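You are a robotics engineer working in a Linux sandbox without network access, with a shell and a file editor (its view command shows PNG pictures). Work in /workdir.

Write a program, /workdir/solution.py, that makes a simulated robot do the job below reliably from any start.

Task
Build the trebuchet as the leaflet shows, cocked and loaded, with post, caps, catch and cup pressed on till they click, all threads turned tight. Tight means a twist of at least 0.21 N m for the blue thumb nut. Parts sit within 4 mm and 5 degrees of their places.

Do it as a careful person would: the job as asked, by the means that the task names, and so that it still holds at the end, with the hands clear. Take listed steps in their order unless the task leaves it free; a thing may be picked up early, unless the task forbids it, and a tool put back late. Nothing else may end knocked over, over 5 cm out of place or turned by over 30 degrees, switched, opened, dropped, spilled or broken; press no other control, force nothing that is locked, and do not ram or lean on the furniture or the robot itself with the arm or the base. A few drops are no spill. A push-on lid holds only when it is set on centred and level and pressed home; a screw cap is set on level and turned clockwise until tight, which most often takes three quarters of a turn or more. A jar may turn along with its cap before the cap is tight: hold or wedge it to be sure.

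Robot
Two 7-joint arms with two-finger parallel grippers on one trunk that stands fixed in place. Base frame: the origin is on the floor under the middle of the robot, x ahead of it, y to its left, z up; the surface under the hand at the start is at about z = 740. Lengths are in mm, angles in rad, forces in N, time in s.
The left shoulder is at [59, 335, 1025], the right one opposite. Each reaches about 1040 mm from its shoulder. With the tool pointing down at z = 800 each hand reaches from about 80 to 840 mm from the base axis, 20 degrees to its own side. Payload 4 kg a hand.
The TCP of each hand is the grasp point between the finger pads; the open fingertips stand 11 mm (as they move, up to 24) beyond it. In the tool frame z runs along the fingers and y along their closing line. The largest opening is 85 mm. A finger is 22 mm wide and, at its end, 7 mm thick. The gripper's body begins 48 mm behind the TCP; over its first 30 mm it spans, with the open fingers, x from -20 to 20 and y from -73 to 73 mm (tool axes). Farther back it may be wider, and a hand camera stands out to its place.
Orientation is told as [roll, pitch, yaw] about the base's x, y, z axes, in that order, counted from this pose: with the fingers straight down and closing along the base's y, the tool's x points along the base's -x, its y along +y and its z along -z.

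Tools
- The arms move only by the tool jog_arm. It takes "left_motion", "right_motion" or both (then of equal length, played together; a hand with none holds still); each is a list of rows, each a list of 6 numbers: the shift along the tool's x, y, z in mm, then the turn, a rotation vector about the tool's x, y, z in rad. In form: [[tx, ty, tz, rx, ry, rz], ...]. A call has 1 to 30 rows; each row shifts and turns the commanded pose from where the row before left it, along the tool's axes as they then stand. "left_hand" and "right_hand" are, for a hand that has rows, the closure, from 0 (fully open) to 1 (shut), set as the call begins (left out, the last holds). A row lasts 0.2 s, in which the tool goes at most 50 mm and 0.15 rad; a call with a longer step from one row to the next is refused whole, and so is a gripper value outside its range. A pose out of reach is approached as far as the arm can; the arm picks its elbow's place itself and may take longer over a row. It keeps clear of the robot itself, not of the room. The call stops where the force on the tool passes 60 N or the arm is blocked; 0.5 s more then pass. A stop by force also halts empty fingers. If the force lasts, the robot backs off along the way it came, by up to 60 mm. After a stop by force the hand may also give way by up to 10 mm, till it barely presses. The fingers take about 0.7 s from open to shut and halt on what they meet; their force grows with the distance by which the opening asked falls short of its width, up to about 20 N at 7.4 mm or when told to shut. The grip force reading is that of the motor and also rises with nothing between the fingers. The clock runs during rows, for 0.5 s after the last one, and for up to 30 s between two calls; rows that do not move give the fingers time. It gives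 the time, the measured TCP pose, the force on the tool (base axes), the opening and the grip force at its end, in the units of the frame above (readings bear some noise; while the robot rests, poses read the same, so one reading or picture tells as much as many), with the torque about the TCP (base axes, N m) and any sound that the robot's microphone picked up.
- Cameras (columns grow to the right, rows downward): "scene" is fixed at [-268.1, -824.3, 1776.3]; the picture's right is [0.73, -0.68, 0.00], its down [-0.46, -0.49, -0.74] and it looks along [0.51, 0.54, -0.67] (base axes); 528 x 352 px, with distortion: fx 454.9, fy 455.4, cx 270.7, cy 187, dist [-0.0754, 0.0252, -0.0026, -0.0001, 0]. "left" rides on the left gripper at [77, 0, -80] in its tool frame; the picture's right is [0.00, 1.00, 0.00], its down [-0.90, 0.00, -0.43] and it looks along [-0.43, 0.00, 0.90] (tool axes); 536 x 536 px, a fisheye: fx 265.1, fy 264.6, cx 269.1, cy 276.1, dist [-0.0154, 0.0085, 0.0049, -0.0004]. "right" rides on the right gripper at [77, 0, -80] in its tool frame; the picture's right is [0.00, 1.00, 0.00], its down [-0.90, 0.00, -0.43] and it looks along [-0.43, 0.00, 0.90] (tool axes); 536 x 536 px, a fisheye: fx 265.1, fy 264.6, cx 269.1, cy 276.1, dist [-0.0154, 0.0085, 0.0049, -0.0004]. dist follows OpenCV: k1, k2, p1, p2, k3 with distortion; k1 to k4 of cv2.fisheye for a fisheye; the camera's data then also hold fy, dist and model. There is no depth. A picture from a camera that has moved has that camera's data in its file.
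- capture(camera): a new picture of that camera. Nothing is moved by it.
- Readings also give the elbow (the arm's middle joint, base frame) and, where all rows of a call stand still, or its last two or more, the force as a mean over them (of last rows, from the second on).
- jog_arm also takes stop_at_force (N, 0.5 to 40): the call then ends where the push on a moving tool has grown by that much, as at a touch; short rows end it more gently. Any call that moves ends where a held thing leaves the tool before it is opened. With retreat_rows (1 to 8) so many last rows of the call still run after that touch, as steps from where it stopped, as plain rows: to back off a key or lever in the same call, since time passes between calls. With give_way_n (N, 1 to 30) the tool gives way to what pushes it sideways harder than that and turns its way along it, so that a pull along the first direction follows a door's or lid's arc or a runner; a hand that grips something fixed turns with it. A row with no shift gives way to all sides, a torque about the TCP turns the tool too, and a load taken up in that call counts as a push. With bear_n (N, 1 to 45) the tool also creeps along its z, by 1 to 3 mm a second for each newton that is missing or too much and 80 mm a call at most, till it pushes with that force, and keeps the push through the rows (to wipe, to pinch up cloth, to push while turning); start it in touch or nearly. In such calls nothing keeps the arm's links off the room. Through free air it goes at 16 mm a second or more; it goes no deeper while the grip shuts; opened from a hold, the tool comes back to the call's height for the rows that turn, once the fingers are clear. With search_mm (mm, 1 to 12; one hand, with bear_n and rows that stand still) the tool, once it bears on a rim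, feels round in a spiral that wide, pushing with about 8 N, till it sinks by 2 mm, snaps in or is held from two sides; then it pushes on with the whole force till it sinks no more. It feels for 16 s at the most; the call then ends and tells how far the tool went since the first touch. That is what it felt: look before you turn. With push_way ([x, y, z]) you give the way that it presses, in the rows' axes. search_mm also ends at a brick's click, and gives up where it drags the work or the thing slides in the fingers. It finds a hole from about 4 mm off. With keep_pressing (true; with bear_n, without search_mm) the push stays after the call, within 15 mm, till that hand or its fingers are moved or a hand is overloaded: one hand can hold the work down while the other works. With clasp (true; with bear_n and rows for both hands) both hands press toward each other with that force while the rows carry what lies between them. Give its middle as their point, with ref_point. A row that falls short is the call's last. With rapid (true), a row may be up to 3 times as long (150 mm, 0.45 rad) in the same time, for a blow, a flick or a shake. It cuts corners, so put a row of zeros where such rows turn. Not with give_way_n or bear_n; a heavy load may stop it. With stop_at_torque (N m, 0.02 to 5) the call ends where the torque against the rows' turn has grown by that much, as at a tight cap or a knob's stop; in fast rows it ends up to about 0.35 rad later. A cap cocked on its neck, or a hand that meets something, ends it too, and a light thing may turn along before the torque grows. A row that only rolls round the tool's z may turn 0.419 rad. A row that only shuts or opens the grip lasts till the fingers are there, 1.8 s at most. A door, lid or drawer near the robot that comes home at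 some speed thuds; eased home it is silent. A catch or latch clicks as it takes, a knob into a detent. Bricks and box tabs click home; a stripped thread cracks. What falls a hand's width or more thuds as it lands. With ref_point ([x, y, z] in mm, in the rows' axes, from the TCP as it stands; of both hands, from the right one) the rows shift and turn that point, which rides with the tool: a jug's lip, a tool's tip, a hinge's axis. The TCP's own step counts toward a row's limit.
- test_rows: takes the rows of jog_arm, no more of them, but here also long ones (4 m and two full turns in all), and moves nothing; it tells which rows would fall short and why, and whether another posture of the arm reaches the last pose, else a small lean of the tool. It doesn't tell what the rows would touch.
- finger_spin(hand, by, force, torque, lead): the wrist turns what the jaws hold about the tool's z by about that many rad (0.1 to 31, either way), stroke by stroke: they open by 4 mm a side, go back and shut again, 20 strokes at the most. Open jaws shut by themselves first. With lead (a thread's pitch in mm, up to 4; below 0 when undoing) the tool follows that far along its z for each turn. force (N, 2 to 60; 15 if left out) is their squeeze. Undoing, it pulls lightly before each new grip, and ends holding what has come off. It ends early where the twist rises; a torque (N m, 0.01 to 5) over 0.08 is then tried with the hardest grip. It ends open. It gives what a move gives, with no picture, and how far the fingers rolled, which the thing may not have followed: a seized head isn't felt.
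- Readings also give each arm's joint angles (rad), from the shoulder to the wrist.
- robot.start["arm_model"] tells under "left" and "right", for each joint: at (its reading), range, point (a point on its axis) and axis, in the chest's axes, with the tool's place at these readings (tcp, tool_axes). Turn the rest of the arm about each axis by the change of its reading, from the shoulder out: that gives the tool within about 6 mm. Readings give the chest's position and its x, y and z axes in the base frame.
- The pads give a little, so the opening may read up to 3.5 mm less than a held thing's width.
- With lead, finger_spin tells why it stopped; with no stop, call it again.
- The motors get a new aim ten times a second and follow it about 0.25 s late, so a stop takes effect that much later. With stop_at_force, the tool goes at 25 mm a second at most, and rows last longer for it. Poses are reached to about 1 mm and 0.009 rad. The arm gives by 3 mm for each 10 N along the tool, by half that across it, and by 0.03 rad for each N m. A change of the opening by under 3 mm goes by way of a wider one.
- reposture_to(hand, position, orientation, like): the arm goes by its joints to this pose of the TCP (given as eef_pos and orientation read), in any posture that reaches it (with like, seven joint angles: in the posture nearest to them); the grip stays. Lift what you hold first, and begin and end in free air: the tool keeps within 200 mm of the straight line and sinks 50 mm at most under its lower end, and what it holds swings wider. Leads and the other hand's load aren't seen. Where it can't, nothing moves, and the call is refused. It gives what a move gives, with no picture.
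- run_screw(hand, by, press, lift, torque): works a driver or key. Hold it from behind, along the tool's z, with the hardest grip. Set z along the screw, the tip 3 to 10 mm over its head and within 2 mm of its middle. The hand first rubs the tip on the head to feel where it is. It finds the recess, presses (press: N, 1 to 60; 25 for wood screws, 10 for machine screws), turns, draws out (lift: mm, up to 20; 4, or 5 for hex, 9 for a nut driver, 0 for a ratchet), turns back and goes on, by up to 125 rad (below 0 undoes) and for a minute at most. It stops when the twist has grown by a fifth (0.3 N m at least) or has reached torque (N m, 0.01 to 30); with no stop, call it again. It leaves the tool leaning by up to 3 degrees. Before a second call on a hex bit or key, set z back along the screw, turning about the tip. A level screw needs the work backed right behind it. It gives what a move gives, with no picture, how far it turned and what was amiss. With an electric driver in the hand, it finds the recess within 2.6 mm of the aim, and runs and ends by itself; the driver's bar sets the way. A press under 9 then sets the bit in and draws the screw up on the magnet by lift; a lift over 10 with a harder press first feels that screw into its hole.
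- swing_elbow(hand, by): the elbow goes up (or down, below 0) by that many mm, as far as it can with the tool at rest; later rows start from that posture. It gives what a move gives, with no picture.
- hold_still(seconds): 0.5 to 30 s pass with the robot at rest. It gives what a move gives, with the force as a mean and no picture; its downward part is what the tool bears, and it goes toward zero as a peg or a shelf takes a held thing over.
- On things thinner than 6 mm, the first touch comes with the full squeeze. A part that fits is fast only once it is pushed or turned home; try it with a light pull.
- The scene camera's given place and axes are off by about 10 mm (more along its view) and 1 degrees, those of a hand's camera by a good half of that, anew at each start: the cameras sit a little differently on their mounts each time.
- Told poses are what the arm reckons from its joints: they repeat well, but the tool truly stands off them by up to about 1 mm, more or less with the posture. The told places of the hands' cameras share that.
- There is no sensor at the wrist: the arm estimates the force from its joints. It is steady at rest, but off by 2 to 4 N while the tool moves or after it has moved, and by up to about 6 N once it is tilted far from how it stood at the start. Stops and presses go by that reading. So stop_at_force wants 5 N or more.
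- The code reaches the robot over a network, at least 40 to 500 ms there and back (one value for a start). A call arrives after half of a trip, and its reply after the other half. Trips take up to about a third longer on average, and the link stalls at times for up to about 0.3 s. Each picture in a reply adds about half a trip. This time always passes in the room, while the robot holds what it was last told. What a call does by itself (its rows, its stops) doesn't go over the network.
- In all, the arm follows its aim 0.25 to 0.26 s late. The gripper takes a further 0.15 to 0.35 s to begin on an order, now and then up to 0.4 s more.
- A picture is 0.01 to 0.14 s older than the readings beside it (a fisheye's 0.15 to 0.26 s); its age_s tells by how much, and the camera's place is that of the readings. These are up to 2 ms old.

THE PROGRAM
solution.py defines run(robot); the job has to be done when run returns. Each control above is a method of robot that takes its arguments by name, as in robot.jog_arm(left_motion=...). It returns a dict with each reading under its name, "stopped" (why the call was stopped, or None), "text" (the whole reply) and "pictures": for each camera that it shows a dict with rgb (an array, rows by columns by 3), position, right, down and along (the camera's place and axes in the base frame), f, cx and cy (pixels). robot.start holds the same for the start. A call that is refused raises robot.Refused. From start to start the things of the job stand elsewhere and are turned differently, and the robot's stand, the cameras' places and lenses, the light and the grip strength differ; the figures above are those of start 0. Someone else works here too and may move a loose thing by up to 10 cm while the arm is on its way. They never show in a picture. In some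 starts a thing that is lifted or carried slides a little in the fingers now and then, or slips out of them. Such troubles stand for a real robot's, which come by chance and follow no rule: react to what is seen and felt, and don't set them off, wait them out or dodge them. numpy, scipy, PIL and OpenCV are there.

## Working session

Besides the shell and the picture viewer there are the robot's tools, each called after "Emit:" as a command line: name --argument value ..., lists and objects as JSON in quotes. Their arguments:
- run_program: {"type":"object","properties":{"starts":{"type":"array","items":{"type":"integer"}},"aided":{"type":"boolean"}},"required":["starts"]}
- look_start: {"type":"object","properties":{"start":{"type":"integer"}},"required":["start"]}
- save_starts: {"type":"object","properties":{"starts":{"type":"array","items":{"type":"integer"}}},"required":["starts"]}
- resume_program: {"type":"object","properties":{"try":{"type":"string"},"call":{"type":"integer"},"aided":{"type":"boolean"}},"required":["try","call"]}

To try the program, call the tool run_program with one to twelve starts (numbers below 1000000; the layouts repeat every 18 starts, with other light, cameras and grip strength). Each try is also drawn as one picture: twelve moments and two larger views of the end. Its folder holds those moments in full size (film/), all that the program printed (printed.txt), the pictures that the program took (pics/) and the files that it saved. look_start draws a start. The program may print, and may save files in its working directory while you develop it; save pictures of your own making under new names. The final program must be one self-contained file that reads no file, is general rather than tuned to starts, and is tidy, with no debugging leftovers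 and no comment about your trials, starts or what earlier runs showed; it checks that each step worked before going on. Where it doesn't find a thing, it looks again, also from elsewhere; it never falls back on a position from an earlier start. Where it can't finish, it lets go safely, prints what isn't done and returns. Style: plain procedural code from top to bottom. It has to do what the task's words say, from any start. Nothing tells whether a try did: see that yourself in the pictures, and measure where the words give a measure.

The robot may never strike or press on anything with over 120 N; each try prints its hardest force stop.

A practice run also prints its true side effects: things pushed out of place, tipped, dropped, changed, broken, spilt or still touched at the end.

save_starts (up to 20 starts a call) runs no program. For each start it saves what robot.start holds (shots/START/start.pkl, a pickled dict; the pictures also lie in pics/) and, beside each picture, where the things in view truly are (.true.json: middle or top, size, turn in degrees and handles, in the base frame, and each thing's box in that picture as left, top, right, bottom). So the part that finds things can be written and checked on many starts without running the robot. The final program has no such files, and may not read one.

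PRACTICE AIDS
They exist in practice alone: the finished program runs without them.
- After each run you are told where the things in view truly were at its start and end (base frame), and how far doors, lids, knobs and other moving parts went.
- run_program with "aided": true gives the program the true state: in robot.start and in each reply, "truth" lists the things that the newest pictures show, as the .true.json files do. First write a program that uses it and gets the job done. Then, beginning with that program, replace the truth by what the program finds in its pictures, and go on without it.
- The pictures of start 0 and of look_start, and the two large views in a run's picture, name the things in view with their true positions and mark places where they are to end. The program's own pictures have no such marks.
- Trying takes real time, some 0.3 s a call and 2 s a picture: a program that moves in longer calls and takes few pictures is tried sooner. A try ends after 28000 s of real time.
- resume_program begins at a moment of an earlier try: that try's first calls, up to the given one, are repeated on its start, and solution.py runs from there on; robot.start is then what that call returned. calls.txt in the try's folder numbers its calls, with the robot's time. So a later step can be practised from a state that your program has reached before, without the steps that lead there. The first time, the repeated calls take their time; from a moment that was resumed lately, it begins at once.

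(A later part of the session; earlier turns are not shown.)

```bash
cd /workdir; ls; ls dev tools runs
```

```text
dev
pics
runs
shots
solution.py
start0
tmp
tools
dev:
base0.py
base1.py
cal0.pkl
cal6.pkl
e1.py
e2.py
e3.py
e4.py
e5.py
e5lib.py
e6.py
e7.py
e8.py
fit.py
head.py
m_base.py
m_fing.py
m_parts.py
p1_geo.py
p2_shapes.py
p3_vision.py
p4_find.py
p5_move.py
t_cal.py
t_find.py
vis.py

runs:
002_start0
003_start0
004_start0
005_start0
006_start18
006_start23
006_start24
006_start29
006_start32
006_start33
007_start0
008_start0
009_start0
010_start0
011_start0
012_start0
013_start0
014_start0
015_start0
016_start0
017_start0
018_start0
019_start0
020_start0
021_start0
022_start0
023_start0
024_start23
024_start24

tools:
cam.py
grid.py
lab.py
lay.py
mk.sh
pr.sh
sheet.py
up.py
v.py
```

```bash
cd /workdir; cat dev/p1_geo.py dev/p2_shapes.py
```

```text
"""Builds the trebuchet of the leaflet, one hand at a time, from what the two hand cameras show.

Lengths are in mm and angles in rad. A pose is a 4 x 4 matrix; a thing's origin is the middle of its underside.
"""
import cv2
import numpy as np
from scipy.spatial.transform import Rotation


# ---------------------------------------------------------------- geometry
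def turn(vec):
    return cv2.Rodrigues(np.array(vec, float))[0]


def rx(a):
    return turn([a, 0, 0])


def ry(a):
    return turn([0, a, 0])


def rz(a):
    return turn([0, 0, a])


def frame(R=np.eye(3), p=(0, 0, 0)):
    T = np.eye(4)
    T[:3, :3], T[:3, 3] = R, p
    return T


def shift(x=0.0, y=0.0, z=0.0):
    return frame(p=(x, y, z))


def inv(T):
    return frame(T[:3, :3].T, -T[:3, :3].T @ T[:3, 3])


def apply(T, pts):
    return np.asarray(pts, float) @ T[:3, :3].T + T[:3, 3]


def length(v):
    return np.linalg.norm(v, axis=-1)


def unit(v):
    v = np.asarray(v, float)
    return v / (length(v)[..., None] + 1e-12)


def wrap(a):
    return (a + np.pi) % (2 * np.pi) - np.pi


def rotvec(R):
    return Rotation.from_matrix(R).as_rotvec()


def nudge(T, d):
    """T turned by d[3:] about its own origin and shifted by d[:3], both in the outer axes."""
    return frame(turn(d[3:]) @ T[:3, :3], T[:3, 3] + d[:3])


def grid(*axes):
    return np.stack(np.meshgrid(*axes, indexing='ij'), -1)


# ---------------------------------------------------------------- shapes
# A shape has points along its edges, rods and balls whose outline depends on the view, and solids (boxes or upright
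# cylinders) that hide and collide. Its core points lie inside the solids and its skin points on them.
XZ = frame(rx(np.pi / 2))
YZ = frame(np.array([[0, 0, 1.0], [1, 0, 0], [0, 1, 0]]))
SLOPE = frame(ry(-1.055), (0, 0, 4))


def box(lo, hi, T=np.eye(4)):
    lo, hi = np.array(lo, float), np.array(hi, float)
    return T @ shift(*(lo + hi) / 2), np.abs(hi - lo) / 2, False


def slab(hx, hy, z0, z1, x=0.0, y=0.0):
    return box((x - hx, y - hy, z0), (x + hx, y + hy, z1))


def drum(r, z0, z1, x=0.0, T=np.eye(4)):
    return box((x - r, -r, z0), (x + r, r, z1), T)[:2] + (True,)


def placed(solids, T):
    return [(T @ S, half, is_round) for S, half, is_round in solids]


def solid_points(solids, gap, inset=None):
    """Points on the solids, or with an inset, in them."""
    out = []
    for S, half, is_round in solids:
        half = half if inset is None else np.maximum(half - inset, 1e-3)
        counts = np.ceil(2 * half / gap - 0.01).astype(int) + 1
        p = grid(*[np.linspace(-1, 1, n) if n > 1 else [0.0] for n in counts]).reshape(-1, 3)
        if inset is None:
            p = p[np.abs(p).max(1) == 1]
        if is_round:
            p[:, :2] *= (np.abs(p[:, :2]).max(1) / (length(p[:, :2]) + 1e-9))[:, None]
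        out.append(apply(S, p * half))
    return np.vstack(out)


def depth_in(pts, solids):
    """How deep each point lies in the solids (below 0: how far outside)."""
    best = np.full(len(pts), -np.inf)
    for S, half, is_round in solids:
        p = np.abs((pts - S[:3, 3]) @ S[:3, :3])
        if is_round:
            p[:, :2] = length(p[:, :2])[:, None]
        best = np.maximum(best, (half - p).min(1))
    return best


def shape(lines, solids, rods=(), gap=1.5):
    pts, tan = [np.zeros((0, 3))], [np.zeros((0, 3))]
    for line in lines:
        for a, b in zip(line[:-1], line[1:]):
            n = max(1, int(length(b - a) / gap + 0.13))
            pts.append(a + np.outer((np.arange(n) + 0.5) / n, b - a))
            tan.append(np.tile(unit(b - a), (n, 1)))
    skin = solid_points(solids, 1.4)
    core = solid_points(solids, 2.5 * gap, 2.5)
    core = core[np.random.default_rng(0).permutation(len(core))[:120]]
    return dict(pts=np.vstack(pts), tan=np.vstack(tan), rods=list(rods), solids=solids, skin=skin, core=core,
                middle=(skin.min(0) + skin.max(0)) / 2, radius=length(np.ptp(skin, axis=0)) / 2)


def loop(poly, z, T=np.eye(4)):
    return apply(T, [(x, y, z) for x, y in list(poly) + [poly[0]]])


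def oblong(hx, hy, x=0.0, y=0.0):
    return [(x - hx, y - hy), (x + hx, y - hy), (x + hx, y + hy), (x - hx, y + hy)]


def circle(r, x=0.0):
    n = max(12, int(r * 4))
    r = r / np.cos(np.pi / n)
    return [(x + r * np.cos(a), r * np.sin(a)) for a in np.arange(n) * 2 * np.pi / n]


def mirrored(half):
    return half + [(-x, z) for x, z in half[::-1]]


def prism(poly, z0, z1, T=np.eye(4)):
    return [loop(poly, z0, T), loop(poly, z1, T)] + [apply(T, [(x, y, z0), (x, y, z1)]) for x, y in poly]


def slabs_shape(slabs, gap):
    lines = [line for hx, hy, z0, z1, x, y in slabs for line in prism(oblong(hx, hy, x, y), z0, z1)]
    return shape(lines, [slab(*s) for s in slabs], gap=gap)


def tower_shape():
    def leg(z):
        return 33.9 - 27.1 * (z - 30) / 101

    lines = prism(mirrored([(59.5, 0), (59.5, 26), (56.5, 29), (leg(29) + 5, 29), (leg(131.4) + 5, 131.4), (13.9, 131.4),
                            (13.9, 160), (5.4, 160), (4.4, 158), (4.4, 146)]), -4.1, 4.1, XZ)
    for z0, z1 in ((29, 75), (84, 131.4)):
        lines += [loop(mirrored([(leg(z0) - 5, z0), (leg(z1) - 5, z1)]), y, XZ) for y in (-4.1, 4.1)]
    solids = [slab(59.5, 4.1, 0, 29), slab(13.9, 4.1, 131.4, 146), slab(18, 4.1, 75, 84)]
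    for s in (-1, 1):
        solids += [slab(4.6, 4.1, 146, 160, s * 9.3), drum(2.6, 29, 48, s * 51.2),
                   box((-4.8, -4.1, 0), (4.8, 4.1, 106), frame(ry(-s * 0.262), (s * 33.9, 0, 30)))]
        lines.append(loop(circle(1.8, s * 51.2), 48))
    return shape(lines, solids, [((s * 51.2, 0, 29), (s * 51.2, 0, 46), 2.55) for s in (-1, 1)], gap=2.0)


def post_shape():
    lines = prism(mirrored([(8, 0), (8, 131.4), (15.5, 131.4), (15.5, 154.5), (10.2, 154.5), (9.2, 152.5), (9.2, 145)]),
                  -8, 8, YZ)
    return shape(lines, [slab(8, 8, 0, 131.4), slab(8, 15.5, 131.4, 145)]
                 + [slab(8, 2.9, 145, 154.5, 0, y) for y in (-12.6, 12.6)])


def arm_shape():
    axle = shift(-65, 0, 4.6) @ XZ
    lines = [np.array([(-140.3, y, z), (140.3, y, z)]) for y in (-8.1, 8.1) for z in (0, 9.2)]
    lines += [np.array([(x, -8.1, 4.6), (x, 8.1, 4.6)]) for x in (-144.3, 144.3)]
    lines += [loop(circle(r, x), z) for r, x, z in
              ((13.65, -130, 12.3), (3.5, -130, 55), (4, -130, 12.3), (3, 135.3, 18.4), (3.7, 135.3, 9.2))]
    lines += [loop(circle(r), s * y, axle) for r, y in ((3.7, 46.8), (4.8, 28.7)) for s in (-1, 1)]
    solids = [slab(143.3, 8.1, 0, 9.2), drum(3.7, -46.8, 46.8, 0, axle), drum(4.8, -28.7, 28.7, 0, axle),
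              drum(13.65, 9.2, 12.3, -130), drum(4, 9.2, 54.5, -130), drum(3.7, 9.2, 17.4, 135.3)]
    rods = [((-130, 0, 12.3), (-130, 0, 54), 4), ((135.3, 0, 9.2), (135.3, 0, 17.4), 3.7)]
    rods += [((-65, s * y0, 4.6), (-65, s * y1, 4.6), r) for s in (-1, 1)
             for y0, y1, r in ((8.1, 28.7, 4.8), (28.7, 46.8, 3.7))]
    return shape(lines, solids, rods, gap=2.0)


def saddle_lines(hx, hy, notch, notch_top, top, T):
    """Edges of a hollow cover with a notch in its two broad sides."""
    poly = mirrored([(notch, notch_top), (notch, 0), (hx, 0), (hx, top)])
    return [loop(poly, y, T) for y in (-hy, hy)] + [apply(T, [(x, z, -hy), (x, z, hy)]) for x in (-hx, hx) for z in (0, top)]


def round_shape(r, h, hole):
    return shape([loop(circle(q), z) for q in (r, hole) for z in (0, h)], [drum(r, 0, h)], [((0, 0, 0), (0, 0, h), r)])


SHAPES = dict(
    base=slabs_shape([(169.7, 64.7, 3, 15.3, 0, 0), (12.3, 12.3, 15.3, 37, 95, 0)]
                     + [(64.3, 8.2, 15.3, 39.2, -50, y) for y in (-35, 35)]
                     + [(18.7, 29.5, 15.3, 24.3, x, 0) for x in (-146.3, 146.3)], 4.0),
    rack=slabs_shape([(90, 70, 0, 10, 15, 0), (14, 14, 10, 30, 88, 0)] + [(68, 8, 10, 25, 0, y) for y in (-35, 35)], 4.0),
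    block=slabs_shape([(14.7, 24.7, 0, 29.7, 0, 0)], 1.5),
    tower=tower_shape(),
    tie=shape(prism(oblong(43.8, 6.85), 0, 9.2) + [loop(circle(3.6, x), z) for x in (-35, 35) for z in (0, 9.2)],
              [slab(43.8, 6.85, 0, 9.2)]),
    post=post_shape(),
    arm=arm_shape(),
    catch=shape(saddle_lines(18.7, 11.25, 10.2, 11, 14.7, YZ) + prism(oblong(2.6, 11.6), 14.7, 28.6),
                [slab(11.25, 18.7, 0, 14.7), slab(2.6, 11.6, 14.7, 28.6)]),
    cap=shape(saddle_lines(17.2, 7.1, 6, 10.9, 14.8, XZ), [slab(17.2, 7.1, 0, 14.8)]),
    disc=round_shape(19.5, 9, 5.1),
    nut=round_shape(14.55, 14.3, 4.2),
    cup=shape([loop(circle(r), z) for r, z in ((24.3, 28.5), (20.8, 28.5), (24.3, 11))],
              [drum(24.3, 11, 28.5), drum(15, 0, 11)], [((0, 0, 11), (0, 0, 28.5), 24.3)]),
    ball=shape([], [drum(np.sqrt(26 ** 2 - z * z) - 1, 26 - z, 26 + z) for z in (7, 15, 21, 25)], [((0, 0, 26), (0, 0, 26), 25.8)]),
    ring=shape([loop(circle(r), 4) for r in (20, 12)], [drum(20, 0, 8)]),
    leaflet=shape([apply(SLOPE, [(150, -210, 0), (0, -210, 0), (0, 210, 0), (150, 210, 0)])],
                  [box((0, -210, -8), (330, 210, 0), SLOPE)], gap=6.0),
)


def symmetries(kind, *turns):
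    """All the ways of turning a thing about its middle that these turns give, each leaving it as it was."""
    group = [np.eye(3)]
    for R in group:
        group += [R @ S for S in turns if all(np.abs(R @ S - Q).max() > 0.01 for Q in group)]
    middle = np.array([0, 0, SHAPES[kind]['middle'][2]])
    return np.array([frame(R, middle - R @ middle) for R in group])


HALF, ROUND, FLIP = rz(np.pi), rz(np.pi / 12), rx(np.pi)
ALIKE = {kind: symmetries(kind, *turns) for kind, turns in dict(
    base=[], rack=[], leaflet=[], arm=[], tower=[HALF], post=[HALF], catch=[HALF], cap=[HALF], tie=[HALF, FLIP],
    block=[HALF, ry(np.pi / 2)], disc=[ROUND, FLIP], nut=[ROUND, FLIP], ring=[ROUND], cup=[ROUND], ball=[ROUND]).items()}
```

```bash
cd /workdir; cat dev/p3_vision.py
```

```text
# ---------------------------------------------------------------- the hand
TABLE = 740.0
DOWN = np.diag([-1.0, 1.0, -1.0])
MOUNT = frame(ry(-np.radians(25.5)) @ rz(np.pi / 2), (77, 0, -80))


def tip_reach(opening):
    """How far the fingertips stand beyond the TCP."""
    return np.sqrt(57.5 ** 2 - (opening / 2 - 5.7) ** 2) - 33


def finger_solids(opening, grow=0.0):
    w, tip, solids = opening / 2, tip_reach(opening), []
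    for s in (-1, 1):
        for half, y0, y1, z0, z1 in ((11, w, w + 7.5, tip - 37.5, tip), (8, w + 7, w + 14, tip - 40, tip - 6),
                                     (17, w + 1, w + 32, tip - 52, tip - 37), (17, 6 + w / 2, w + 42, -62, tip - 50),
                                     (17, 6, 76, -92, -58)):
            solids.append(box((-half - grow, s * (y0 - grow), z0), (half + grow, s * (y1 + grow), z1 + grow)))
    return solids + [slab(20 + grow, 43, -104, -48 + grow)]


# ---------------------------------------------------------------- pictures
def pixels(view, pts):
    """Where the fisheye picture shows points of the base frame."""
    p = (pts - view['cam'][:3, 3]) @ view['cam'][:3, :3]
    r = np.hypot(p[..., 0], p[..., 1]) + 1e-9
    t = np.minimum(np.arctan2(r, p[..., 2]), 1.5)
    k, t2 = view['dist'], t * t
    s = t * (1 + t2 * (k[0] + t2 * (k[1] + t2 * (k[2] + t2 * k[3])))) / r
    return np.stack([view['f'] * s * p[..., 0] + view['cx'], view['fy'] * s * p[..., 1] + view['cy']], -1)


def rays(view, uv):
    """The directions, in the base frame, in which these places of the picture lie."""
    q = (uv - (view['cx'], view['cy'])) / (view['f'], view['fy'])
    t = np.linspace(0, 1.6, 200)
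    t = np.interp(length(q), t * np.polyval(np.r_[view['dist'][3::-1], 1], t * t), t)[..., None]
    return np.concatenate([unit(q) * np.sin(t), np.cos(t)], -1) @ view['cam'][:3, :3].T


def in_picture(view, uv):
    return (np.abs(uv - 267.5).max(-1) < 262) & (length(uv - (view['cx'], view['cy'])) < 295)


def sample(image, uv, how=cv2.INTER_LINEAR):
    flat = uv.reshape(-1, 2).astype(np.float32)
    pad = np.zeros((512 - len(flat) % 512, 2), np.float32)
    got = cv2.remap(image, np.vstack([flat, pad]).reshape(-1, 512, 2), None, how)
    return got.reshape(-1, *image.shape[2:])[:len(flat)].reshape(uv.shape[:-1] + image.shape[2:])


def hidden(pts, eye, solids, slack=0.3):
    """Which of the points a solid hides from the eye."""
    out = np.zeros(len(pts), bool)
    for S, half, is_round in solids:
        p, e = (pts - S[:3, 3]) @ S[:3, :3], (eye - S[:3, 3]) @ S[:3, :3]
        d, half = e - p + 1e-9, half - slack
        a, b = (-half - p) / d, (half - p) / d
        t0, t1 = np.maximum(np.minimum(a, b).max(1), 0), np.minimum(np.maximum(a, b).min(1), 1)
        hit = t0 < t1
        if is_round:
            t = np.clip(-(p[:, :2] * d[:, :2]).sum(1) / (d[:, :2] ** 2).sum(1), t0, t1)
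            hit &= length(p[:, :2] + t[:, None] * d[:, :2]) < half[0]
        out |= hit
    return out


def in_the_way(solids, eye, point, radius):
    """Those solids that may hide something within the radius of the point."""
    way, far = unit(point - eye), length(point - eye)
    near = []
    for solid in solids:
        to = solid[0][:3, 3] - eye
        if length(to - way * np.clip(to @ way, 0, far)) < radius + length(solid[1]):
            near.append(solid)
    return near


def make_view(picture, hand, opening, mount):
    told = frame(Rotation.from_matrix(np.c_[picture['right'], picture['down'], picture['along']]).as_matrix(),
                 picture['position'])
    soft = cv2.GaussianBlur(picture['rgb'].astype(np.float32), (0, 0), 0.7)
    view = {key: picture[key] for key in ('f', 'fy', 'cx', 'cy', 'dist')}
    view.update(hand=hand, opening=opening, tool=told @ inv(MOUNT), soft=soft)
    view['cam'] = view['tool'] @ mount
    view['fingers'] = placed(finger_solids(opening, 1.0), view['tool'])
    view['gx'], view['gy'] = (cv2.Sobel(soft, cv2.CV_32F, dx, 1 - dx, ksize=1, scale=0.5) for dx in (1, 0))
    view['grain'] = max(0.5, float(np.median(length(view['gx'][100:350, 100:430]))))
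    return view


# ---------------------------------------------------------------- fitting shapes to edges
def outline(form, eye):
    """Edge points of a shape and their directions, with rods and balls as the eye (in the shape's axes) sees them."""
    pts, tan = [form['pts']], [form['tan']]
    for a, b, r in form['rods']:
        a, b = np.array(a, float), np.array(b, float)
        if length(b - a) == 0:
            far, to = length(eye - a), unit(eye - a)
            u, w = unit(np.cross(to, [0.3, 0.5, 0.1])), np.arange(90)[:, None] * 2 * np.pi / 90
            out = np.cos(w) * u + np.sin(w) * np.cross(to, u)
            pts.append(a + to * r * r / far + out * r * np.sqrt(max(0, 1 - (r / far) ** 2)))
            tan.append(np.cross(to, out))
            continue
        axis, n = unit(b - a), max(2, int(length(b - a) / 1.5))
        to = (eye - a) - axis * ((eye - a) @ axis)
        c = r / (length(to) + 1e-9)
        for side in (-1, 1) if c < 0.9 else ():
            out = unit(to) * c + side * np.sqrt(1 - c * c) * np.cross(axis, unit(to))
            pts.append(a + r * out + np.outer((np.arange(n) + 0.5) / n, b - a))
            tan.append(np.tile(axis, (n, 1)))
    return np.vstack(pts), np.vstack(tan)


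def find_edges(view, uv, normal, reach):
    """For each point, how far along its normal the picture's edge lies, and how plain that edge is (0 to 1)."""
    s = np.arange(-np.ceil(reach * 2) - 1, np.ceil(reach * 2) + 2) * 0.5
    line = uv[:, None] + s[None, :, None] * normal[:, None]
    lines = line + np.array([-1, 0, 1])[:, None, None, None] * normal[:, None, ::-1] * (1, -1)
    gx, gy = (sample(view[key], lines, cv2.INTER_CUBIC).mean(0) for key in ('gx', 'gy'))
    g = gx * normal[:, None, :1] + gy * normal[:, None, 1:]
    g = np.maximum(g @ view['change'], 0) if 'change' in view else length(g)
    a, b, c = g[:, :-2], g[:, 1:-1], g[:, 2:]
    score = np.where((b >= a) & (b > c), b * np.exp(-(s[1:-1] / reach) ** 2), 0)
    rows, i = np.arange(len(uv)), score.argmax(1)
    a, b, c = a[rows, i], b[rows, i], c[rows, i]
    off = s[1 + i] + np.clip(0.25 * (a - c) / (a - 2 * b + c - 1e-9), -0.5, 0.5)
    return off, np.clip((b / view['grain'] - 1.5) / 3, 0, 1) * (score[rows, i] > 0)


def measure(view, form, T, others, reach):
    """The visible edge points of a shape at T, the pixels they move by per mm, their misfit and its weight."""
    eye = view['cam'][:3, 3]
    pts, tan = outline(form, apply(inv(T), eye))
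    pts, tan = apply(T, pts), tan @ T[:3, :3].T
    uv = pixels(view, pts)
    along = pixels(view, pts + 0.5 * tan) - uv
    ok = in_picture(view, uv) & (length(along) > 0.08)
    ok[ok] = ~hidden(pts[ok], eye, placed(form['solids'], T) + others)
    pts, uv, normal = pts[ok], uv[ok], unit(along[ok][:, ::-1] * (1, -1))
    slope = ((pixels(view, pts + 0.1 * np.eye(3)[:, None]) - uv) * normal).sum(2).T * 10
    return (pts, slope) + find_edges(view, uv, normal, reach)


def solve(J, misfit, weight, stiffness, drift, reach):
    """Robust least squares for the step that takes up the misfits, held by a prior from which it has drifted so far."""
    step = np.zeros(J.shape[1])
    for scale in (reach,) + (max(0.35, reach / 4),) * 4:
        w = weight / (1 + ((misfit - J @ step) / scale) ** 2) / max(0.5, reach / 3) ** 2
        step = np.linalg.solve(J.T @ (J * w[:, None]) + stiffness, J.T @ (w * misfit) - stiffness @ drift)
    return step


def fit(views, form, T, sigma, others, reaches=(6, 4, 2.5, 1.5, 1.5), axes=None):
    """The pose near T at which the shape's edges lie on the pictures' edges, and the share of them that do.

    sigma says how far it may well be off: three shifts and three turns, along and about the given axes."""
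    axes = frame(p=apply(T, form['middle'])) if axes is None else axes
    R, body = axes[:3, :3], inv(axes) @ T
    stiffness, drift = np.diag(1 / np.array(sigma, float) ** 2), np.zeros(6)
    blockers = [in_the_way(others + v['fingers'], v['cam'][:3, 3], apply(T, form['middle']), form['radius'] + 10)
                for v in views]
    for reach in reaches:
        got = [measure(v, form, T, b, reach) for v, b in zip(views, blockers)]
        pts, slope, misfit, weight = (np.concatenate(column) for column in zip(*got))
        if len(pts) < 12:
            return T, 0.0
        J = np.c_[slope @ R, np.cross(pts - apply(axes, drift[:3]), slope) @ R]
        step = solve(J, misfit, weight, stiffness, drift, reach)
        drift = drift + step
        T = axes @ frame(turn(drift[3:]), drift[:3]) @ body
    return T, float(np.mean(weight * (np.abs(misfit - J @ step) < 0.75)))


def calibrate(views, base):
    """How a camera truly sits on its hand, and where the base is, from that camera's pictures of the base.

    The first rounds go by the plate's rim alone, where wood turns to blue."""
    rim = shape([loop(oblong(169.7, 64.7), 15.3)], SHAPES['base']['solids'][:1], gap=4.0)
    sigma = np.array([20, 20, 0.01, 1e-5, 1e-5, 0.1] + [8] * 3 + [0.012] * 3)
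    drift, start, mount = np.zeros(12), base, MOUNT
    for reach in (24, 16, 10, 6, 5, 4, 3, 2, 1.5, 1.5):
        rows = []
        for view in views:
            R, view = view['tool'][:3, :3], dict(view, cam=view['tool'] @ mount)
            if reach > 5:
                view['change'] = np.array([0.7, 0, -0.7])
            pts, slope, misfit, weight = measure(view, rim if reach > 5 else SHAPES['base'], base, view['fingers'], reach)
            rows.append((np.c_[slope, np.cross(pts - base[:3, 3], slope), -slope @ R,
                               -np.cross(pts - view['cam'][:3, 3], slope) @ R], misfit, weight))
        J, misfit, weight = (np.concatenate(column) for column in zip(*rows))
        step = solve(J, misfit, weight, np.diag(1 / sigma ** 2), drift, reach)
        drift = drift + step
        base, mount = nudge(start, drift[:6]), nudge(MOUNT, drift[6:])
    for view in views:
        view['cam'] = view['tool'] @ mount
    return mount, base, float(np.mean(weight * (np.abs(misfit - J @ step) < 0.75)))
```

```bash
cd /workdir; cat dev/p4_find.py
```

```text
# ---------------------------------------------------------------- finding things
# Samples of each colour as log(red / green), log(blue / green) and log(brightness), all relative to the table's.
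COLOURS = dict(
    table=[(0, 0, 0.2), (0, 0.02, -0.25)],
    grey=[(0.15, -0.12, -0.3), (0.15, -0.12, 0.2), (0.17, -0.15, 0.7)],
    dark=[(-0.02, 0.05, -0.95), (0.13, -0.1, -0.9), (0.15, -0.12, -1.5)],
    sage=[(0.07, -0.18, -0.5), (0.09, -0.19, 0)],
    cream=[(0.22, -0.29, -0.1), (0.2, -0.26, 0.5)],
    wood=[(0.36, -0.47, 0.3), (0.42, -0.52, -0.3), (0.5, -0.6, 0.1)],
    teal=[(-0.55, -0.23, -0.6), (-0.55, -0.23, 0), (-0.22, -0.2, 0.2)],
    purple=[(0.42, 0, 0.3), (0.55, 0.1, -0.5), (0.8, 0.25, -0.3)],
    red=[(0.7, -0.18, 0.1), (1.2, -0.27, -0.4)],
    orange=[(0.75, -0.65, 0.2), (0.83, -1.0, -0.2)],
    yellow=[(0.3, -0.75, 0.4), (0.35, -1.2, 0)],
    blue=[(-0.1, 0.2, 0.3), (-0.22, 0.32, -0.2), (-0.25, 0.4, -0.7)],
)
NAMES = list(COLOURS)


def tones(rgb, table):
    log = np.log((rgb + 6) / (table + 6)).astype(np.float32)
    return np.stack([log[..., 0] - log[..., 1], log[..., 2] - log[..., 1], log.mean(-1)], -1)


def classify(tone):
    """The number of the nearest colour."""
    scale = np.array([1, 1, 0.22], np.float32)
    samples = np.array([s for name in NAMES for s in COLOURS[name]], np.float32) * scale
    number = np.array([i for i, name in enumerate(NAMES) for _ in COLOURS[name]], np.uint8)
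    return number[((samples ** 2).sum(1) - 2 * (tone * scale) @ samples.T).argmin(-1)]


def table_colour(views):
    """The table's colour in one camera's pictures: the bluest part of the work area and what is like it."""
    pts = grid(np.arange(300, 850, 10.0), np.arange(-500, 500, 10.0), [TABLE]).reshape(-1, 3)
    rgb = np.vstack([sample(v['soft'], uv[in_picture(v, uv)]) for v in views for uv in [pixels(v, pts)]])
    tone = tones(rgb, np.zeros(3))
    blueness = tone[:, 1] - 0.3 * np.abs(tone[:, 0] + tone[:, 1])
    table = np.median(rgb[blueness > np.percentile(blueness, 85)], 0)
    for _ in range(2):
        table = np.median(rgb[classify(tones(rgb, table)) == 0], 0)
    return table


def labels(view):
    """The picture as colour numbers counted from 1, with 0 where the hand or the lens's rim hides the scene."""
    if 'labels' not in view:
        uv = grid(np.arange(134) * 4 + 1.5, np.arange(134) * 4 + 1.5)[..., ::-1].reshape(-1, 2)
        eye = view['cam'][:3, 3]
        blind = ~in_picture(view, uv) | hidden(eye + 400 * rays(view, uv), eye, view['fingers'], -2)
        clear = np.kron(~blind.reshape(134, 134), np.ones((4, 4), np.uint8))
        some, table = view['soft'][2::4, 2::4][clear[2::4, 2::4] > 0], view['table']
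        blue = some[classify(tones(some, table)) == 0]
        if len(blue) > 600:
            table = np.median(blue, 0)
        view['labels'] = (classify(tones(view['soft'], table)) + 1) * clear
    return view['labels']


# For each kind: its colours, and the turns that take it from upright to the other ways in which it can lie.
ON_SIDE, ON_END = rx(np.pi / 2), ry(np.pi / 2)
LOOKS = dict(
    base=('wood', []), rack=('wood', []), leaflet=('cream grey', []), ring=('dark grey', []), ball=('orange', []),
    arm=('teal', [FLIP]), tower=('cream', [ON_SIDE]), post=('sage', [ON_END, ON_SIDE]), tie=('teal', [ON_SIDE]),
    catch=('red', [ON_END, ON_SIDE, FLIP]), cap=('purple', [ON_SIDE, ON_END, FLIP]), block=('grey dark', [ON_SIDE]),
    disc=('grey cream', [ON_SIDE]), nut=('blue', [ON_SIDE]), cup=('yellow', [FLIP, ON_SIDE]))
LAYERS = np.array([3, 7, 12, 17, 23, 30, 38, 47, 60, 80, 100, 120, 140, 153])
CELL = 3.0


def middle(thing):
    return apply(thing['T'], SHAPES[thing['kind']]['middle'])


def solids_of(things):
    return [solid for t in things for solid in placed(SHAPES[t['kind']]['solids'], t['T'])]


def others_than(job, thing):
    return [t for t in job['things'] if t is not thing and t['T'] is not None]


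def ground(things, xy):
    """The height of what a loose thing would lie on at these places: the table, or the plate of the base or rack."""
    z = np.full(xy.shape[:-1], TABLE)
    for t in things:
        if t['kind'] in ('base', 'rack'):
            S, half, _ = solids_of([t])[0]
            z[np.all(np.abs((xy - S[:2, 3]) @ S[:2, :2]) < half[:2], -1)] = S[2, 3] + half[2]
    return z


def lying(kind, R):
    """The pose of a thing so turned, with its lowest point at height 0 and its middle over the origin."""
    form = SHAPES[kind]
    return frame(R, np.r_[-(R @ form['middle'])[:2], -(form['skin'] @ R[2]).min() if kind != 'base' else 0])


def turn_between(kind, A, B):
    """The least angle between two poses of a thing, given its symmetries."""
    trace = np.einsum('ij,sji->s', A[:3, :3].T @ B[:3, :3], ALIKE[kind][:, :3, :3]).max()
    return np.arccos(np.clip((trace - 1) / 2, -1, 1))


def evidence(view, kind, things):
    """Two pictures: where the view shows the kind's colours, and where known things leave it clear at all."""
    seen = (labels(view) > 0).astype(np.uint8)
    for t in things:
        for solid in solids_of([t])[t['kind'] in ('base', 'rack'):]:
            pts = solid_points([solid], max(8, solid[1].max() / 4))
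            ahead = (pts - view['cam'][:3, 3]) @ view['cam'][:3, 2] > 20
            if ahead.any():
                cv2.fillConvexPoly(seen, cv2.convexHull(pixels(view, pts[ahead]).round().astype(np.int32)), 0)
    wanted = np.isin(labels(view), [NAMES.index(name) + 1 for name in LOOKS[kind][0].split()])
    return np.dstack([wanted * seen, seen]).astype(np.float32)


def share(views, proofs, pts, prior=0.2):
    """The share of the views, the nearer counting more, that show the wanted colour at each point."""
    total = np.zeros(pts.shape[:-1] + (2,)) + (0.05 * prior, 0.05)
    for view, proof in zip(views, proofs):
        total += sample(proof, pixels(view, pts)) * (9e4 / ((pts - view['cam'][:3, 3]) ** 2).sum(-1))[..., None]
    return total[..., 0] / total[..., 1]


def template(kind, T):
    """Points of the search layers in a thing at T and just round it, as (x, y, layer), and the weight of each."""
    form, rng = SHAPES[kind], np.random.default_rng(0)
    skin = apply(T, form['skin'])
    gap = max(1.5, form['radius'] / 45)
    layers = np.flatnonzero((LAYERS < skin[:, 2].max()) & (LAYERS > skin[:, 2].min()))
    cells = grid(*[np.arange(skin[:, i].min() - 12, skin[:, i].max() + 12, gap) for i in (0, 1)], layers).reshape(-1, 3)
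    depth = depth_in(np.c_[cells[:, :2], LAYERS[cells[:, 2].astype(int)]], placed(form['solids'], T))
    inside = rng.permutation(cells[depth > 1.2])[:90]
    around = rng.permutation(cells[(depth < -3) & (depth > -7 - gap)])[:70]
    return np.vstack([inside, around]), np.r_[np.full(len(inside), 1 / len(inside)), np.full(len(around), -0.6 / len(around))]


def guesses(kind, views, proofs, things, rests, centre, reach):
    """Poses round the centre at which the kind's colours fill its shape and end there, the likeliest first."""
    radius = SHAPES[kind]['radius']
    cell = CELL if radius < 100 else 1.5 * CELL
    rim = int((radius + 20) / cell)
    half = (np.array(reach) / cell).astype(int)
    xy = centre[:2] + cell * grid(*[np.arange(-n - rim, n + rim + 1) for n in half])
    floor, shares, found = ground(things, xy), {}, []
    for rest in rests:
        cells, weights = template(kind, rest)
        for k in set(cells[:, 2].astype(int)) - set(shares):
            shares[k] = share(views, proofs, np.dstack([xy, floor + LAYERS[k]])).astype(np.float32)
        tried = []
        for yaw in np.linspace(0, 2 * np.pi, 24 * int(np.ceil(radius / 40)), endpoint=False):
            T = frame(rz(yaw)) @ rest
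            if any(turn_between(kind, T, U) < 0.01 for U in tried):
                continue
            tried.append(T)
            score = np.zeros(2 * half + 1, np.float32)
            for (i, j), k, w in zip((cells[:, :2] @ rz(yaw)[:2, :2].T / cell + rim).round().astype(int), cells[:, 2], weights):
                score += np.float32(w) * shares[int(k)][i:i + score.shape[0], j:j + score.shape[1]]
            for _ in range(4):
                i, j = np.unravel_index(score.argmax(), score.shape)
                found.append((score[i, j], shift(*xy[i + rim, j + rim], floor[i + rim, j + rim]) @ T))
                score[max(0, i - 6):i + 7, max(0, j - 6):j + 7] = -1
    found.sort(key=lambda f: -f[0])
    kept, centre = [], SHAPES[kind]['middle']
    for score, T in found:
        if score > max(0.12, 0.45 * found[0][0]) and len(kept) < 10 and not any(
                length(apply(T, centre) - apply(U, centre)) < 0.4 * radius and turn_between(kind, T, U) < 0.6 for U in kept):
            kept.append(T)
    return kept


def best_views(views, kind, T, blockers, count):
    """The views that show the most of a thing at T, the largest."""
    pts = apply(T, SHAPES[kind]['core'][:30])

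    def worth(view):
        eye = view['cam'][:3, 3]
        near = in_the_way(blockers + view['fingers'], eye, pts.mean(0), SHAPES[kind]['radius'])
        return np.mean(in_picture(view, pixels(view, pts)) & ~hidden(pts, eye, near)) / length(pts.mean(0) - eye)

    ranked = sorted([(worth(view), i) for i, view in enumerate(views)], reverse=True)
    return [i for w, i in ranked[:count] if w > 0.4 * ranked[0][0]]


def find(job, thing, views, centre, reach, tumbled=False):
    """Seeks a thing within reach of the centre. Gives its best pose, or None, and how well that fits (0 to 1)."""
    kind, things = thing['kind'], others_than(job, thing)
    form, blockers = SHAPES[kind], solids_of(things)
    rests = [lying(kind, R) for R in [np.eye(3)] + LOOKS[kind][1] * tumbled]
    if kind == 'tower':
        rests += [lying(kind, rx(lean)) for lean in (0.07, 0.14)]
    if kind == 'arm':
        rests.append(shift(z=12.5) @ rests[0])
    proofs = [evidence(view, kind, things) for view in views]
    best, quality = None, 0.0
    for T in guesses(kind, views, proofs, things, rests, centre, reach):
        use = best_views(views, kind, T, blockers, 5)
        if not use:
            continue
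        free = len(use) > 1 and (tumbled or kind in ('tower', 'arm'))
        sigma = (5, 5, 2, 0.06, 0.06, 0.15) if free else (5, 5, 0.1, 0.002, 0.002, 0.15)
        T, support = fit([views[i] for i in use], form, T, sigma, blockers)
        fill = share([views[i] for i in use], [proofs[i] for i in use], apply(T, form['core'])).mean()
        if support * fill > quality:
            best, quality = T, support * fill
    return best, quality
```

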